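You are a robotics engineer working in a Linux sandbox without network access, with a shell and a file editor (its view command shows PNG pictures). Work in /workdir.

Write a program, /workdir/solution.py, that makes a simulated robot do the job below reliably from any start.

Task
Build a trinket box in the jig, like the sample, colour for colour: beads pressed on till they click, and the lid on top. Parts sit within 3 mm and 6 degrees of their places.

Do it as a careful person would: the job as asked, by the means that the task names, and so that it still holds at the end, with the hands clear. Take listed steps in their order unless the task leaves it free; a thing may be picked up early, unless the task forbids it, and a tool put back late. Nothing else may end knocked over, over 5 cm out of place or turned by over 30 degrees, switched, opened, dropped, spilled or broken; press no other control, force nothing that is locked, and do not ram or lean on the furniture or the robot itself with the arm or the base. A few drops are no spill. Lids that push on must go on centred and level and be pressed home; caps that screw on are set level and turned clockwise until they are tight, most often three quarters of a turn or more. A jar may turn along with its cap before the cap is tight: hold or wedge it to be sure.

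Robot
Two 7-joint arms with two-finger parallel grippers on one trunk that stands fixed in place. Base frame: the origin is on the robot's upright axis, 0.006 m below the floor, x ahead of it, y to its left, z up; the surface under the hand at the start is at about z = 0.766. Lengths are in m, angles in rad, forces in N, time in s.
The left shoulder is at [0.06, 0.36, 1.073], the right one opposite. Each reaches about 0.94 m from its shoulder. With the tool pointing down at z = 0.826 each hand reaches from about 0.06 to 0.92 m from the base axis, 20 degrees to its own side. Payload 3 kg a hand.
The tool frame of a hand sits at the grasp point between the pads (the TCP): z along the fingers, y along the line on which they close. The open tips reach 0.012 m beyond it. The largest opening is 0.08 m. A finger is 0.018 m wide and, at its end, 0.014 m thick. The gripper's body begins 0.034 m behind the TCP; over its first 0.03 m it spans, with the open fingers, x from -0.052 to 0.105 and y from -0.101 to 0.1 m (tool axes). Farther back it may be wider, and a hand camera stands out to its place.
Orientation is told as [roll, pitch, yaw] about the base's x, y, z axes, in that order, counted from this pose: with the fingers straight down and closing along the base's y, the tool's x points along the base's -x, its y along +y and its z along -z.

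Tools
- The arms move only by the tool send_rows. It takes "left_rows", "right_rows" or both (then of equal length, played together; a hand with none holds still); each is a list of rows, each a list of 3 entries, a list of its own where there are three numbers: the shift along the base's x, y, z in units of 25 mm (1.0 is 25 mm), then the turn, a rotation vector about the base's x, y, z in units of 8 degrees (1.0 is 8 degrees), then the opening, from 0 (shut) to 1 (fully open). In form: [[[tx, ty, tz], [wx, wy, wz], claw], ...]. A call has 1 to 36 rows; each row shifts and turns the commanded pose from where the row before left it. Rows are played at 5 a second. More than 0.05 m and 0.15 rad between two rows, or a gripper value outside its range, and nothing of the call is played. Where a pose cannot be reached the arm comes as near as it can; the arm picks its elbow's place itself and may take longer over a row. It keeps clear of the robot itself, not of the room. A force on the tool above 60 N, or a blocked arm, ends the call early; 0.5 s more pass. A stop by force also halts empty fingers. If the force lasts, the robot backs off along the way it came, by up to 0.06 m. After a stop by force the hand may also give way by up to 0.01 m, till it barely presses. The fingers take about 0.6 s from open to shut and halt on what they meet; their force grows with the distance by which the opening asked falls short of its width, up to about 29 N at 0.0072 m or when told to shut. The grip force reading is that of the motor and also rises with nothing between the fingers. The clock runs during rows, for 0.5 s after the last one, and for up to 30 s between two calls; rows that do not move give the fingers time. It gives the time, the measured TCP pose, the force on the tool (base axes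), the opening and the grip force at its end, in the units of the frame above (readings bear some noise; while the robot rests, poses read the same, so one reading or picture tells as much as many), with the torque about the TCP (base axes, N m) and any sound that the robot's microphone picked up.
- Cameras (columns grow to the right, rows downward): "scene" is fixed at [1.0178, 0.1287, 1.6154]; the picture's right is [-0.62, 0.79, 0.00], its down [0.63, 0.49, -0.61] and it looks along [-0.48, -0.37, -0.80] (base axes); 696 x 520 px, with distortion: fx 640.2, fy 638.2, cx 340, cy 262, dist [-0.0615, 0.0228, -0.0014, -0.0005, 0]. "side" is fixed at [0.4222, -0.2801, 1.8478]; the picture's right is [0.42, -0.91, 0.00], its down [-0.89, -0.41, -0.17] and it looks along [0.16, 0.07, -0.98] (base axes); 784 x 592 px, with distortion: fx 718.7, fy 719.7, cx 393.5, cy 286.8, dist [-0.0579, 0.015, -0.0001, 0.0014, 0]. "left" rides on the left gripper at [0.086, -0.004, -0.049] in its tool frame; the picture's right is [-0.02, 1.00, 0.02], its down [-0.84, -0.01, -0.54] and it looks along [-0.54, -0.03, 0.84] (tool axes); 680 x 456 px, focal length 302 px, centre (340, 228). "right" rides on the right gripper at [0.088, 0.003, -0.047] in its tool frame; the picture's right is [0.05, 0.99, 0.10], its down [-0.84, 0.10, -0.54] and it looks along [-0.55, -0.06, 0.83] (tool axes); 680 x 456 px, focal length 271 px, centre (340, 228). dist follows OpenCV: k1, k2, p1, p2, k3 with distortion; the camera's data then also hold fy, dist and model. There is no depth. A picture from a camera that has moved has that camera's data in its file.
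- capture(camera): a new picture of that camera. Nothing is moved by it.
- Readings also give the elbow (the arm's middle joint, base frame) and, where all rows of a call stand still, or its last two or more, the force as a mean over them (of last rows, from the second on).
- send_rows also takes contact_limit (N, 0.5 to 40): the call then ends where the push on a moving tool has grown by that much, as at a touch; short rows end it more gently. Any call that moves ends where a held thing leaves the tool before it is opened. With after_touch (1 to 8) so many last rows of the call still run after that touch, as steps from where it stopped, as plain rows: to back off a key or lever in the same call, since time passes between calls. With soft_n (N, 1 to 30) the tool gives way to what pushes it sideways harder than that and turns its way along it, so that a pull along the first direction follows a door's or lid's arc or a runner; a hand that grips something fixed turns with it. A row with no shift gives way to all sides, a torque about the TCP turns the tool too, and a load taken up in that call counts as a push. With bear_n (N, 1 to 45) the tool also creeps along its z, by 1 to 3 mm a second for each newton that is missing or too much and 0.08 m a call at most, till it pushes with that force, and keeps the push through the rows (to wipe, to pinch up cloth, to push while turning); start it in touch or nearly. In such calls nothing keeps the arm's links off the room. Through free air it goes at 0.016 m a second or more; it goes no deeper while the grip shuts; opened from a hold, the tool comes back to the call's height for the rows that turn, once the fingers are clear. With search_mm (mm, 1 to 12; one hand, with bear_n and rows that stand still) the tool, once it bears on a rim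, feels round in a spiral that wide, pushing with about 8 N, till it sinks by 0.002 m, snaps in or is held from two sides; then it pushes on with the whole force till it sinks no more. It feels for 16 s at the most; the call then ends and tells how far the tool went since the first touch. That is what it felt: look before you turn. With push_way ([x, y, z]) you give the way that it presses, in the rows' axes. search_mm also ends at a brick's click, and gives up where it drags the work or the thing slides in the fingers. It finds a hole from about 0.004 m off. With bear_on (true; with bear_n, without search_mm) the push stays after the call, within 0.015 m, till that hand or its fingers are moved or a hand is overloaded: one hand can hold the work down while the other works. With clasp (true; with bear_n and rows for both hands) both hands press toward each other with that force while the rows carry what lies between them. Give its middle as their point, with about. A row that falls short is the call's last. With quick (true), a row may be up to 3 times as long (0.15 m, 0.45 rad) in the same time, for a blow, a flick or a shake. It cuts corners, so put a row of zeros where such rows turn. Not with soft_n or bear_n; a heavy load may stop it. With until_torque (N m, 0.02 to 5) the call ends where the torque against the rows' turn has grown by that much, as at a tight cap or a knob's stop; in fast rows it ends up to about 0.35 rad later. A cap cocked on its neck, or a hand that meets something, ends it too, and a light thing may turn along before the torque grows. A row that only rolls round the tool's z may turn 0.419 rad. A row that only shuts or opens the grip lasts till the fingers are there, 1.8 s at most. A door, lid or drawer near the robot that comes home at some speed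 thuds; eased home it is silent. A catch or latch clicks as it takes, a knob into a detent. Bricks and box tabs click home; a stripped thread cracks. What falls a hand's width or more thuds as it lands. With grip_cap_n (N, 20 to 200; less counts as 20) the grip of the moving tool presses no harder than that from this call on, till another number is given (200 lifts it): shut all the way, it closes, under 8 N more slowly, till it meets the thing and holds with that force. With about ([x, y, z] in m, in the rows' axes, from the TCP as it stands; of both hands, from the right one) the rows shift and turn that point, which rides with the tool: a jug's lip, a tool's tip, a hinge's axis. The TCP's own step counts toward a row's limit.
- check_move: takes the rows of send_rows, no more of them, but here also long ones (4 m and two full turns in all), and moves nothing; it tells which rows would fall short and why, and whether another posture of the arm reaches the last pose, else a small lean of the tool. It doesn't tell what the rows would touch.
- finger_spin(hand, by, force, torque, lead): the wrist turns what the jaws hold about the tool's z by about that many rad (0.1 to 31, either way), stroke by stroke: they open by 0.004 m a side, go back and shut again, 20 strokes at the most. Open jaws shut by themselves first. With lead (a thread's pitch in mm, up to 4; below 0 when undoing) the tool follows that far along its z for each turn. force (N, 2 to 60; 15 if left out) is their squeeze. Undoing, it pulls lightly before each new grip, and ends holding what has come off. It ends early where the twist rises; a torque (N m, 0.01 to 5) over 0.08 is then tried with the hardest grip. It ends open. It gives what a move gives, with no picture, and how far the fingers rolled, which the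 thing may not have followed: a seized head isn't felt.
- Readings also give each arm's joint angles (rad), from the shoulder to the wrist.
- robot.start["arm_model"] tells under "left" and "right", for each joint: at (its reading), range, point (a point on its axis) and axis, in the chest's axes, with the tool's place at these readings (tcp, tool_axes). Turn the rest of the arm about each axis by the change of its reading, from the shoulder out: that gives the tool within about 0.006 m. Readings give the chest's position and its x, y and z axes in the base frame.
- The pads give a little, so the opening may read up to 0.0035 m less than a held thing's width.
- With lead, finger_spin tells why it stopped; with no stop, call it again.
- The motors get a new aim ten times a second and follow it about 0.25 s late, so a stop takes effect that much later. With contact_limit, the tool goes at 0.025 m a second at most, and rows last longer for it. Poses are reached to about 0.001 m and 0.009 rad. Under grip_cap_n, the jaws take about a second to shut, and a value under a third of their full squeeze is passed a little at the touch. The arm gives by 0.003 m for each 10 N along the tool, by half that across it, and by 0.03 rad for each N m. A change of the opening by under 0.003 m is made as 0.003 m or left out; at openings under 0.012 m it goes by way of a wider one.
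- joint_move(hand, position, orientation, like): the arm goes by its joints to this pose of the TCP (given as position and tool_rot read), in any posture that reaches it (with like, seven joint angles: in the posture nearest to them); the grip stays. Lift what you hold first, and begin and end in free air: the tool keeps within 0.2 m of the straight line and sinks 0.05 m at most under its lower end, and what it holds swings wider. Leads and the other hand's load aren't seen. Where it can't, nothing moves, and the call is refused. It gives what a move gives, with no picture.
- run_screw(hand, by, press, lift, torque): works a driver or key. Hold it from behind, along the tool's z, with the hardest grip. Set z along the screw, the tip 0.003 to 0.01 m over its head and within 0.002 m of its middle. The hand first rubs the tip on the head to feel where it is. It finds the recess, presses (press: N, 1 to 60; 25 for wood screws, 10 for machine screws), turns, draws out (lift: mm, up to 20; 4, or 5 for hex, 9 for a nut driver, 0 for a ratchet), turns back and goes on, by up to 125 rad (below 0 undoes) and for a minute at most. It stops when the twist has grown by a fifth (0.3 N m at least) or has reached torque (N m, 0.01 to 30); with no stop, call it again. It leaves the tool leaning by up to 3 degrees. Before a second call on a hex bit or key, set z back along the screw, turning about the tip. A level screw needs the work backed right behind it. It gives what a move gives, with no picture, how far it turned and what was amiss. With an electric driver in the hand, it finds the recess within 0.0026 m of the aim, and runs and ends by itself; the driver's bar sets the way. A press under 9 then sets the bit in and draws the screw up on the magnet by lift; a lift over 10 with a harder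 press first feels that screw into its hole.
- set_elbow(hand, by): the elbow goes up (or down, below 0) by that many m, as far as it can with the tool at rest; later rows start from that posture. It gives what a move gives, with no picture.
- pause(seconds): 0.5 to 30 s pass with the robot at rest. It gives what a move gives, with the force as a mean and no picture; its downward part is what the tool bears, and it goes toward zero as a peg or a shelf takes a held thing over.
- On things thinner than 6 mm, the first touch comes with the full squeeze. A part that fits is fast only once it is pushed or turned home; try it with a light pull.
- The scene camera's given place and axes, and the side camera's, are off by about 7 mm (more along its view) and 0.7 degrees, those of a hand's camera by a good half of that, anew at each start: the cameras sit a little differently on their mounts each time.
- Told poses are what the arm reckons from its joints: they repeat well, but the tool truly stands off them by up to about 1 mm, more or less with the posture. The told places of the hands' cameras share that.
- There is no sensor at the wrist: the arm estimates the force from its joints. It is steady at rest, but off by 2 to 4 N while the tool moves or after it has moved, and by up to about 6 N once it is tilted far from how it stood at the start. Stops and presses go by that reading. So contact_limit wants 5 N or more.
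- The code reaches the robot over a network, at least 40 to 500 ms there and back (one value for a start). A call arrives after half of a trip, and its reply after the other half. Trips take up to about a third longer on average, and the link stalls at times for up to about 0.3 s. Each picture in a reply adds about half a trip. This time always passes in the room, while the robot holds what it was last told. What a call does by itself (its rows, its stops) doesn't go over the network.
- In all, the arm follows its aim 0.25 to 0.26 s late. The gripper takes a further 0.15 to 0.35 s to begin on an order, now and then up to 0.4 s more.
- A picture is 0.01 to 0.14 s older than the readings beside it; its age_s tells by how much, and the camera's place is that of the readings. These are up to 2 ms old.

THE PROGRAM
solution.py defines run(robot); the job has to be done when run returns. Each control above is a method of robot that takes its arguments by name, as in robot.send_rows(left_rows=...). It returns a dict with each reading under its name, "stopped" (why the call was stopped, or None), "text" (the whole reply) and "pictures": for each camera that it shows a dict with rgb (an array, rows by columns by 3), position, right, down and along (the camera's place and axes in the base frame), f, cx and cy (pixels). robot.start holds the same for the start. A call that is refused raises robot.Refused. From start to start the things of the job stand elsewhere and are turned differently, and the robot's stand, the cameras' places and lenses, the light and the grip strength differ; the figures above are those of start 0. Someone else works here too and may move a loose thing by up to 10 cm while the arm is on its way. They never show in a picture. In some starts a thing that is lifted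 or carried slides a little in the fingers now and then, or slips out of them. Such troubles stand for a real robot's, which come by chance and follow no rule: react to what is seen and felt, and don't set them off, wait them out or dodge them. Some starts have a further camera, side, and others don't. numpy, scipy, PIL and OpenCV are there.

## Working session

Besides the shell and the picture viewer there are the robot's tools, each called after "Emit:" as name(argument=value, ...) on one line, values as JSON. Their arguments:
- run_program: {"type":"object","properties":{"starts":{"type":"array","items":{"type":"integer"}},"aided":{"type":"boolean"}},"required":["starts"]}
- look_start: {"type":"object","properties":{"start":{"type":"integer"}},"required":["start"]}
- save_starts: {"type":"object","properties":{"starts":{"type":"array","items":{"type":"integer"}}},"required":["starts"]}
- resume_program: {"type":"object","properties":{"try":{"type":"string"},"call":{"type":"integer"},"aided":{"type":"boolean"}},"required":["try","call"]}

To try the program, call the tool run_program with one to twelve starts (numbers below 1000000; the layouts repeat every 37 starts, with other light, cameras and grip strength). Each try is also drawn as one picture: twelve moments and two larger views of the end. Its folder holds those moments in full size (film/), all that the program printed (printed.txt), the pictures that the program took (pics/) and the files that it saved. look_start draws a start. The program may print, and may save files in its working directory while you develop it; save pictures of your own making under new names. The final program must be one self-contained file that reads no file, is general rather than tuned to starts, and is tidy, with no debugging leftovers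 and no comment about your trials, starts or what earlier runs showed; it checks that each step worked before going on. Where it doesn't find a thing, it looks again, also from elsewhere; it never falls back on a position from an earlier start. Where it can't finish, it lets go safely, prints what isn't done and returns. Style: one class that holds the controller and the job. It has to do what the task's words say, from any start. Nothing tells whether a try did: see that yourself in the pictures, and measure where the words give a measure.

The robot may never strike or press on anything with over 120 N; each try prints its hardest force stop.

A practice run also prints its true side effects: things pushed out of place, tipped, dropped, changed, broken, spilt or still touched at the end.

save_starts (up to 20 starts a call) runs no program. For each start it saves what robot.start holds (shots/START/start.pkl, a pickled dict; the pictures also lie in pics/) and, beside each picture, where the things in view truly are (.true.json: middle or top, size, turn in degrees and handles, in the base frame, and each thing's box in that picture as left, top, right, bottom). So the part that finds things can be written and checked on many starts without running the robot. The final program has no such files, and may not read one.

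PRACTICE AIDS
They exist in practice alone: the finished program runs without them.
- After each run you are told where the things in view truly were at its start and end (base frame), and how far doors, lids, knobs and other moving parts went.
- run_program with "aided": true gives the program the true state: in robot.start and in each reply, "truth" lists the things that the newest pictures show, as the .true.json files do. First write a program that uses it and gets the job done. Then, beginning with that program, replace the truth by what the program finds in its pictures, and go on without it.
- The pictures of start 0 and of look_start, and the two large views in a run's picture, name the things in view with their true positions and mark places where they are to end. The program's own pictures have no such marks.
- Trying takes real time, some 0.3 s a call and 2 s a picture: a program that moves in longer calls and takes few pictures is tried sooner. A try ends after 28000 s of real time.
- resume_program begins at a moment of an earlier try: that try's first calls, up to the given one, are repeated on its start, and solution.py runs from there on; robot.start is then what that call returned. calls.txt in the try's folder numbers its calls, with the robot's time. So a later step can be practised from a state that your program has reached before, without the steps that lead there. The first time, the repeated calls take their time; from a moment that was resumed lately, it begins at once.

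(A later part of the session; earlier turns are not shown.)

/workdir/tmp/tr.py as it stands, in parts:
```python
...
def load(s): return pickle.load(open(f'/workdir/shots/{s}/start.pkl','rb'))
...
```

View /workdir/tmp/m.png

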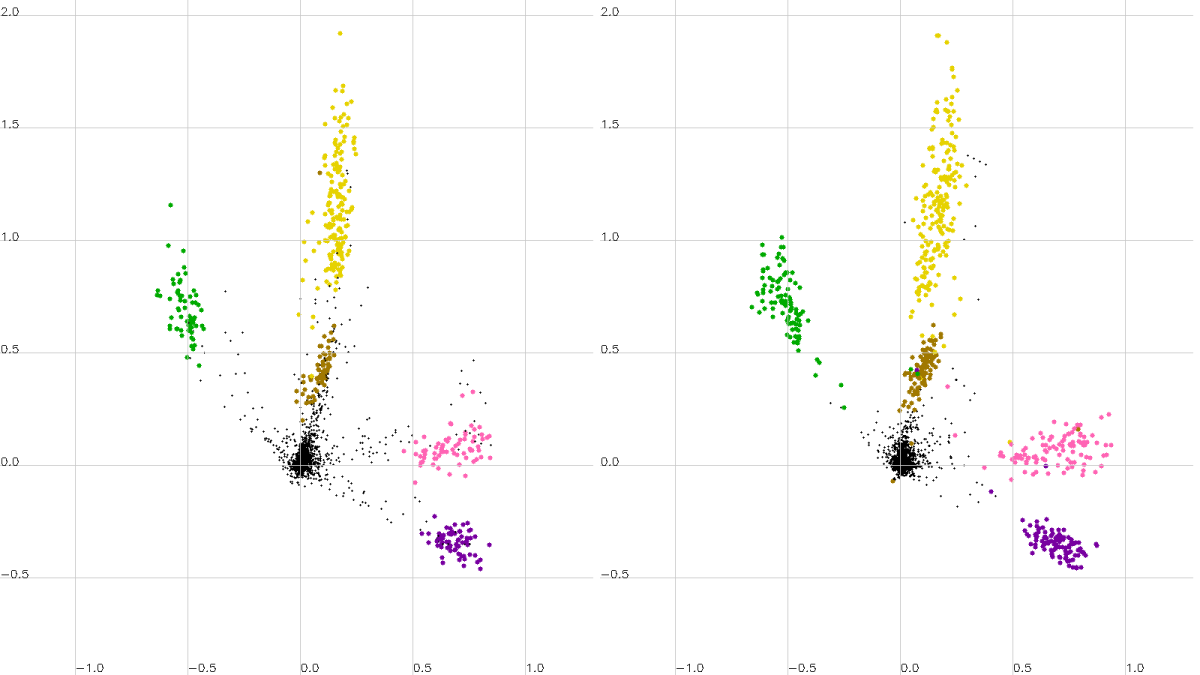

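```bash
mkdir -p /workdir/src; cd /workdir/src; cat > b_geom.py <<'E'


# ---------------------------------------------------------------- poses

def pose(at=(0, 0, 0), yaw=0.0, pitch=0.0, roll=0.0):
    """A 4 x 4 pose: rolled about x, pitched about y, turned about z, then shifted."""
    (ca, cb, cc), (sa, sb, sc) = np.cos([yaw, pitch, roll]), np.sin([yaw, pitch, roll])
    return np.array([[ca * cb, ca * sb * sc - sa * cc, ca * sb * cc + sa * sc, at[0]],
                     [sa * cb, sa * sb * sc + ca * cc, sa * sb * cc - ca * sc, at[1]],
                     [-sb, cb * sc, cb * cc, at[2]],
                     [0, 0, 0, 1.0]])


def nudge(step):
    """The pose for a step [x, y, z, roll, pitch, yaw]."""
    return pose(step[:3], step[5], step[4], step[3])


def shifted(frame, by):
    moved = frame.copy()
    moved[:3, 3] += by
    return moved


def raised(frame, by):
    return shifted(frame, (0, 0, by))


def apply(frame, points):
    return np.asarray(points) @ frame[:3, :3].T + frame[:3, 3]


def yaw_of(frame):
    return np.arctan2(-frame[0, 1], frame[1, 1])


def tilt_of(frame):
    return np.arccos(np.clip(frame[2, 2], -1, 1))


def turn_between(a, b):
    return Rotation.from_matrix(b[:3, :3] @ a[:3, :3].T).as_rotvec()


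def apart(a, b):
    """Distance of two poses along the table."""
    return norm(a[:2, 3] - b[:2, 3])


def wrapped(angle, period=2 * np.pi):
    return (angle + period / 2) % period - period / 2


def block(x, y, z, frame=np.eye(4)):
    """A box given by its spans in a frame, as (pose of its middle, half sizes)."""
    spans = np.array([x, y, z], float)
    return frame @ pose(spans.mean(1)), np.ptp(spans, axis=1) / 2


def corners(box, margin=0.0):
    return apply(box[0], (box[1] + margin) * np.array(list(product((-1, 1), repeat=3))))
E
cd ../tmp; cat > fitgeo.py <<'E'
from tr import *
from itertools import product
from numpy.linalg import norm, inv
from scipy.spatial.transform import Rotation
from scipy.ndimage import gaussian_filter1d
from types import SimpleNamespace as NS
exec(open('../src/b_geom.py').read())
def mkview(p):
    T=np.eye(4); T[:3,:3]=Rotation.from_matrix(np.array([p['right'],p['down'],p['along']]).T).as_matrix(); T[:3,3]=p['position']
    return NS(T=T,f=p['f'],c=np.array([p['cx'],p['cy']]),im=p['rgb'].astype(np.float32)/200,rgb=p['rgb'])
def px(v,X): return X[:,:2]/np.maximum(X[:,2:],1e-3)*v.f+v.c
def ring(r,z,h=0,n=24):
    a=(np.arange(n)+.5)*2*np.pi/n; r=r*2/(1+np.cos(np.pi/n)); return np.c_[r*np.cos(a)+h*np.sign(np.cos(a)),r*np.sin(a),np.full(n,z)]
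def rect(x0,x1,y0,y1,z): return np.array([[x0,y0,z],[x1,y0,z],[x1,y1,z],[x0,y1,z]],float)
# a model is a list of (kind, vertices); samples are stored as (piece,i,j,t) so that they follow parameter changes
def sample(pieces,boxes,v,To,step=1.2):
    C=inv(v.T)@To; eye=inv(C)[:3,3]; I=[];J=[];Tt=[];o=0
    for kind,V in pieces:
        idx=np.arange(len(V))
        if kind=='hull': idx=cv2.convexHull(px(v,apply(C,V)).astype(np.float32),returnPoints=False)[:,0]
        if kind!='line': idx=np.r_[idx,idx[0]]
        s=np.r_[0,np.cumsum(norm(np.diff(V[idx],axis=0),axis=1))]; u=np.interp(np.arange(step/2,s[-1],step),s,np.arange(len(s))); k=u.astype(int)
        I.append(idx[k]+o);J.append(idx[k+1]+o);Tt.append(u-k);o+=len(V)
    I,J,Tt=map(np.concatenate,(I,J,Tt)); V=np.vstack([p[1] for p in pieces]); P=V[I]+(V[J]-V[I])*Tt[:,None]
    ok=np.ones(len(P),bool)
    for F,h in boxes:
        a=apply(inv(F),P); d=apply(inv(F),eye)-a; d/=norm(d,axis=1)[:,None]; t0=(-h-a)/d; t1=(h-a)/d
        ok&=~(np.maximum(np.minimum(t0,t1).max(1),0.8)<np.maximum(t0,t1).min(1))
    u=px(v,apply(C,P)); t=px(v,apply(C,V[J]))-px(v,apply(C,V[I])); t/=norm(t,axis=1)[:,None]+1e-9
    ok&=(u[:,0]>8)&(u[:,0]<672)&(u[:,1]>8)&(u[:,1]<448)
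    return I[ok],J[ok],Tt[ok],u[ok],t[ok]
def meas(v,u,t,r):
    n=np.c_[-t[:,1],t[:,0]]; o=np.arange(-r-2,r+2.01,0.25)
    pr=sum(cv2.remap(v.im,(u[:,None]+n[:,None]*o[:,None]+k*t[:,None]).astype(np.float32),None,cv2.INTER_LINEAR) for k in(-1,0,1))/3
    g=norm(gaussian_filter1d(pr,2.4,axis=1,order=1),axis=2)*4
    pk=(g>=np.roll(g,1,1))&(g>np.roll(g,-1,1))&(abs(o)<=r); sc=pk*g*np.exp(-(o/r)**2); k=np.clip(sc.argmax(1),1,len(o)-2); i=np.arange(len(u))
    a,b,c=g[i,k-1],g[i,k],g[i,k+1]; d=o[k]+0.125*np.clip((a-c)/np.minimum(a-2*b+c,-1e-9),-1,1)
    return n,d,(sc.max(1)>0)*b**2/(b**2+0.03**2)
def solve(views,model,par,free,sched,draw=None):
    par=dict(par)
    def place(q): return pose(np.array([q['x'],q['y'],q['z']])/1000,q['yaw']/100)@np.diag([q['s']/1e5]*3+[1])
    def cam(q,k): return views[k].T@nudge(np.array([q.get(f'c{i}',0) for i in range(6)])*[1e-3,1e-3,1e-3,.01,.01,.01])@nudge(np.array([q.get(f'v{k}_{i}',0) for i in range(6)])*1e-3)
    for r in sched:
        pieces,boxes=model(par); S=[]
        for k,v in enumerate(views):
            w=NS(**vars(v)); w.T=cam(par,k); I,J,Tt,u,t=sample(pieces,boxes,w,place(par)); S.append((I,J,Tt,u)+meas(v,u,t,r))
        def f(q):
            V=np.vstack([p[1] for p in model(q)[0]])
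            return np.concatenate([((px(views[k],apply(inv(cam(q,k))@place(q),V[I]+(V[J]-V[I])*Tt[:,None]))-u)*n).sum(1) for k,(I,J,Tt,u,n,d,w) in enumerate(S)])
        A=np.array([f({**par,k:par.get(k,0)+.01})/.01 for k in free]).T; d=np.concatenate([s[5] for s in S]); w=np.concatenate([s[6] for s in S]); x=np.zeros(len(free))
        lam=np.array([30. if k[0]=='v' else 1e-2 for k in free]); cur=np.array([par.get(k,0)*(k[0]=='v') for k in free])
        for it in range(8):
            W=w/(1+((A@x-d)/(r/3))**2)**2; x=np.linalg.solve(A.T@(A*W[:,None])+np.diag(lam),A.T@(W*d)-lam*cur)
        for k,dx in zip(free,x): par[k]=par.get(k,0)+dx
    print('med',np.median(abs(A@x-d)[w>.5]),{k:round(float(v),2) for k,v in par.items() if k[0]!='v'})
    if draw:
        ims=[]
        for k in draw:
            I,J,Tt,u,n,d,w=S[k]; lo=u.min(0)-10; z=750/(np.ptp(u,axis=0).max()+20)
            im=cv2.warpAffine(views[k].rgb[:,:,::-1],np.array([[z,0,-z*lo[0]],[0,z,-z*lo[1]]]),(750,750),flags=cv2.INTER_CUBIC)
            for p,dd,ww in zip(u,d,w): cv2.circle(im,tuple(((p-lo)*z).round().astype(int)),1,(255,0,0) if abs(dd)<.6 and ww>.2 else (0,0,255),-1)
            ims.append(im)
        par['im']=np.hstack(ims)
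    return par
def floor(q):
    P=[];B=[];h=q['h']
    for sy in(-1,1):
        P.append(('loop',ring(q['w'],q['zs'],q['l'])+[0,sy*q['hs'],0])); B.append(block((-53,53),(sy*h-7,sy*h+7),(0,q['zs'])))
        for sx in(-1,1):
            P.append(('hull',np.vstack([ring(q['r'],q['zs']),ring(q['r'],q['zc']),ring(q['rt'],q['zt'])])+[sx*h,sy*h,0])); B.append(block((sx*h-1.3,sx*h+1.3),(sy*h-1.3,sy*h+1.3),(0,68)))
    for i in range(12): x=(i-5.5)*q['p']; P.append(('line',np.array([[x,-38,q['zf']],[x,38,q['zf']]])))
    B.append(block((-54,54),(-54,54),(0,q['zf']))); Jg=pose((q['jx'],q['jy'],0),q['jyaw']/100)
    P.append(('loop',apply(Jg,rect(-q['b'],q['b'],-q['b'],q['b'],0))))
    for i in range(4):
        F=Jg@pose(yaw=i*np.pi/2); P.append(('loop',apply(F,rect(q['f0'],q['f1'],-q['fl'],q['fl'],q['fz'])))); B.append(block((56,68),(-28,28),(0,q['fz']),F))
    return P,B
if __name__=='__main__':
    L=[mkview(p) for p in pickle.load(open('c5.pkl','rb'))]
    ks=[0,1,2,3,4,5,8,9,16,17]; V=[L[k] for k in ks]
    par=dict(x=679,y=-148.5,z=760,yaw=8.9,s=100,h=46.3,hs=46.3,w=7,zs=15.7,l=48,r=2,zc=70,rt=.7,zt=73.5,p=10,zf=4,jx=0,jy=0,jyaw=0,b=68.5,f0=56,f1=68.5,fl=29,fz=5)
    base=['x','y','z','yaw']+[f'c{i}' for i in range(6)]
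    par=solve(V,floor,par,base,(4,3,3))
    allp=[k for k in par if k!='s']+[f'v{k}_{i}' for k in range(len(V)) for i in range(6)]
    par=solve(V,floor,par,allp,(3,3,2,2,1.5,1.5,1.2,1.2),draw=[5,9]); im1=par.pop('im')
    for k in range(len(V)): print(np.round([par[f'v{k}_{i}'] for i in range(6)],2))
    pickle.dump(par,open('floorpar.pkl','wb')); cv2.imwrite('m.png',im1)
E
time python3 fitgeo.py
```

```text
med 0.5830873486666339 {'x': 678.75, 'y': -148.68, 'z': 744.1, 'yaw': 8.47, 's': 100.0, 'h': 46.3, 'hs': 46.3, 'w': 7.0, 'zs': 15.7, 'l': 48.0, 'r': 2.0, 'zc': 70.0, 'rt': 0.7, 'zt': 73.5, 'p': 10.0, 'zf': 4.0, 'jx': 0.0, 'jy': 0.0, 'jyaw': 0.0, 'b': 68.5, 'f0': 56.0, 'f1': 68.5, 'fl': 29.0, 'fz': 5.0, 'c0': -0.27, 'c1': -9.39, 'c2': 14.09, 'c3': -0.25, 'c4': 0.39, 'c5': -0.25}
med 0.22614015409207486 {'x': 679.12, 'y': -148.62, 'z': 760.18, 'yaw': 8.1, 's': 100.0, 'h': 46.67, 'hs': 46.65, 'w': 7.09, 'zs': 17.1, 'l': 48.35, 'r': 2.27, 'zc': 69.44, 'rt': 0.83, 'zt': 73.63, 'p': 9.9, 'zf': 5.48, 'jx': -0.07, 'jy': 0.04, 'jyaw': -0.0, 'b': 69.85, 'f0': 56.49, 'f1': 69.78, 'fl': 29.25, 'fz': 5.34, 'c0': 0.17, 'c1': 0.66, 'c2': -1.54, 'c3': -0.07, 'c4': -0.07, 'c5': 0.1}
[-0.16  0.08 -0.07 -0.02 -0.04  0.04]
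[-0.04 -0.03 -0.02  0.   -0.01 -0.04]
[ 0.07  0.09  0.02 -0.01  0.02 -0.04]
[ 0.    0.07 -0.23 -0.01  0.    0.02]
[ 0.06  0.03 -0.02 -0.    0.02  0.02]
[ 0.07 -0.06 -0.01 -0.01  0.01 -0.01]
[ 0.02 -0.01  0.09 -0.   -0.03  0.01]
[ 0.05 -0.08  0.08  0.01  0.   -0.  ]
[-0.03 -0.14 -0.01  0.02  0.   -0.  ]
[-0.05  0.05  0.16  0.01  0.01 -0.02]
real	0m4.377s
user	0m5.659s
sys	0m0.128s
```

View /workdir/tmp/m.png

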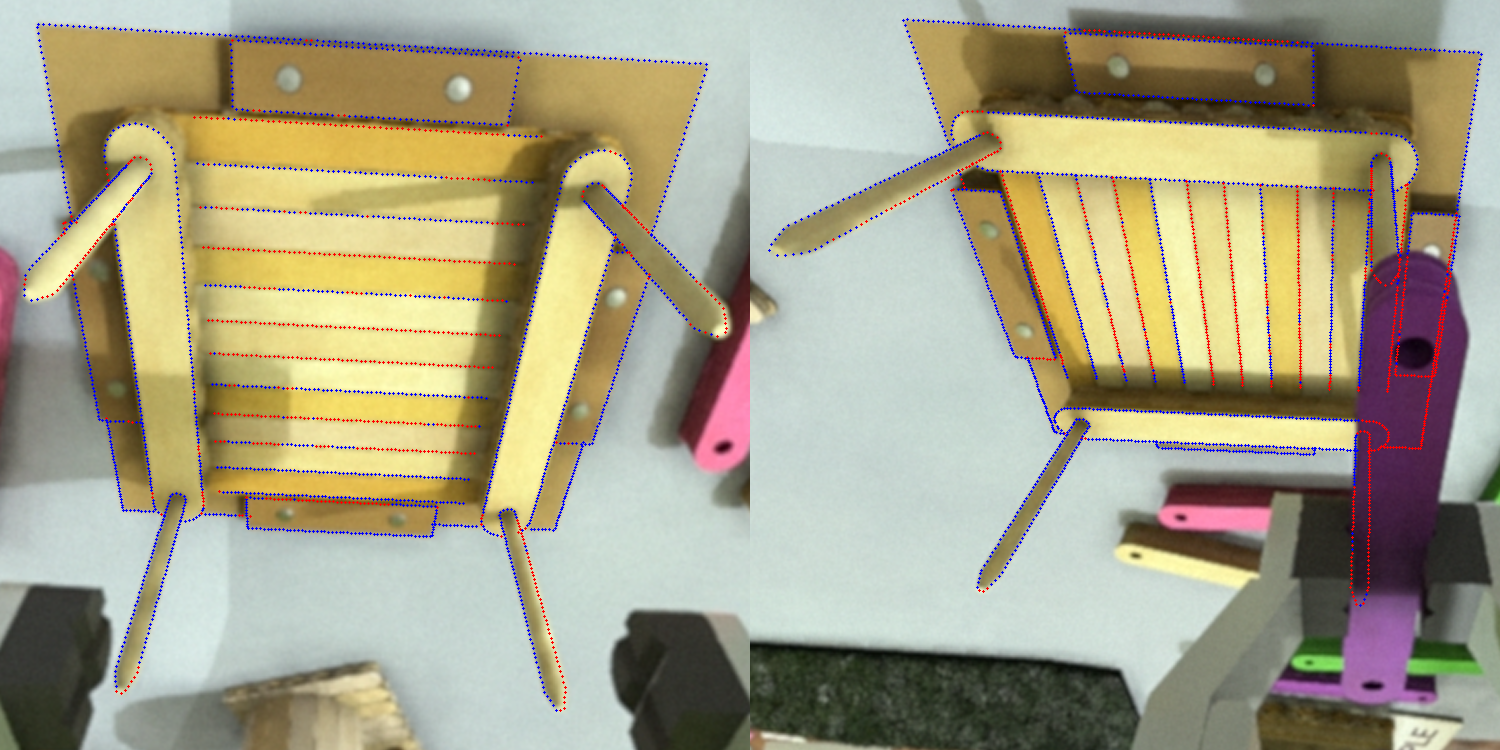

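```bash
cd /workdir/tmp; cat > fit2.py <<'E'
from fitgeo import *
L=[mkview(p) for p in pickle.load(open('c5.pkl','rb'))]; fp=pickle.load(open('floorpar.pkl','rb')); cal={f'c{i}':fp[f'c{i}'] for i in range(6)}
for v in L: v.T=v.T@nudge(np.array([cal[f'c{i}'] for i in range(6)])*[1e-3,1e-3,1e-3,.01,.01,.01])
def bar(q):
    t=ring(q['w'],q['t'],q['l']); return [('loop',t),('hull',np.vstack([t,t*[1,1,0]]))]+[('loop',ring(q['r'],q['t'])+[s*q['h'],0,0]) for s in(-1,1)],[]
def bead(q):
    zs=np.array([0,.1,.25,.45,.65,.8,.92,1])*q['H']; return [('hull',np.vstack([ring(q[f'r{i}'],z) for i,z in enumerate(zs)]))],[]
def lid(q):
    P=[('loop',ring(q['w'],q['t'],q['l'])+[0,(i-3.5)*q['p'],0]) for i in range(8)]
    P.append(('hull',np.vstack([ring(q['k0'],q['t']),ring(q['k1'],q['kz']),ring(q['k2'],q['H'])])))
    for i in range(6):
        a=np.linspace(-1.2,1.2,9); P.append(('line',apply(pose(yaw=i*np.pi/3+q['fa']/100),np.c_[q['fd']+q['fr']*np.cos(a),q['fr2']*np.sin(a),np.full(9,q['t'])])))
    return P,[block((-5,5),(-5,5),(0,27))]
ims=[]
def go(ks,model,par,fix,draw):
    V=[L[k] for k in ks]; par=solve(V,model,par,['x','y']+(['yaw'] if 'yaw' not in fix else []),(5,3))
    par=solve(V,model,par,[k for k in par if k not in fix]+[f'v{k}_{i}' for k in range(len(V)) for i in range(6)],(4,4,3,3,2,2,1.5,1.5,1.2,1.2),draw=draw); ims.append(par.pop('im'))
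go([6,7,8,9,10,11,12,13],bar,dict(x=626.8,y=-341.1,z=760.18,yaw=-43.6,s=100,w=7,t=11.6,l=48,r=2.5,h=46.6),('z','s'),[7])
go([4,8,9,10,11,12,13,7],bead,dict(x=624,y=-290,z=760.18,yaw=0,s=100,H=16.4,r0=6.,r1=7.3,r2=8.3,r3=8.7,r4=8.3,r5=7.2,r6=5.3,r7=2.),('z','s','yaw'),[6])
go([4,6,7,8,10,11,12],lid,dict(x=601,y=-433,z=760.18,yaw=26,s=100,w=4.4,t=7,l=50.7,p=8.9,k0=7,k1=7.5,k2=6.5,kz=22,H=29,fa=52,fd=15,fr=9,fr2=7.5),('z','s'),[2,5])
cv2.imwrite('m.png',cv2.resize(np.hstack(ims),None,fx=.6,fy=.6,interpolation=cv2.INTER_AREA))
E
python3 fit2.py
```

```text
med 0.4107183545272841 {'x': 626.31, 'y': -341.13, 'z': 760.18, 'yaw': -44.4, 's': 100.0, 'w': 7.0, 't': 11.6, 'l': 48.0, 'r': 2.5, 'h': 46.6}
med 0.13816738393274614 {'x': 626.48, 'y': -341.24, 'z': 760.18, 'yaw': -44.42, 's': 100.0, 'w': 6.91, 't': 11.09, 'l': 48.36, 'r': 2.49, 'h': 46.51}
med 0.7881548100071503 {'x': 623.75, 'y': -290.63, 'z': 760.18, 'yaw': 0.0, 's': 100.0, 'H': 16.4, 'r0': 6.0, 'r1': 7.3, 'r2': 8.3, 'r3': 8.7, 'r4': 8.3, 'r5': 7.2, 'r6': 5.3, 'r7': 2.0}
med 0.2060675288852946 {'x': 623.63, 'y': -290.38, 'z': 760.18, 'yaw': 0.0, 's': 100.0, 'H': 17.6, 'r0': 5.98, 'r1': 7.53, 'r2': 7.88, 'r3': 8.15, 'r4': 8.63, 'r5': 7.71, 'r6': 4.88, 'r7': 0.97}
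med 1.2431899906936679 {'x': 600.86, 'y': -433.86, 'z': 760.18, 'yaw': 25.22, 's': 100.0, 'w': 4.4, 't': 7.0, 'l': 50.7, 'p': 8.9, 'k0': 7.0, 'k1': 7.5, 'k2': 6.5, 'kz': 22.0, 'H': 29.0, 'fa': 52.0, 'fd': 15.0, 'fr': 9.0, 'fr2': 7.5}
med 0.36593376263612504 {'x': 600.43, 'y': -433.24, 'z': 760.18, 'yaw': 25.53, 's': 100.0, 'w': 4.73, 't': 8.44, 'l': 50.39, 'p': 8.86, 'k0': 8.03, 'k1': 8.54, 'k2': 7.05, 'kz': 25.11, 'H': 28.58, 'fa': 52.5, 'fd': 17.02, 'fr': 8.93, 'fr2': 8.43}
```

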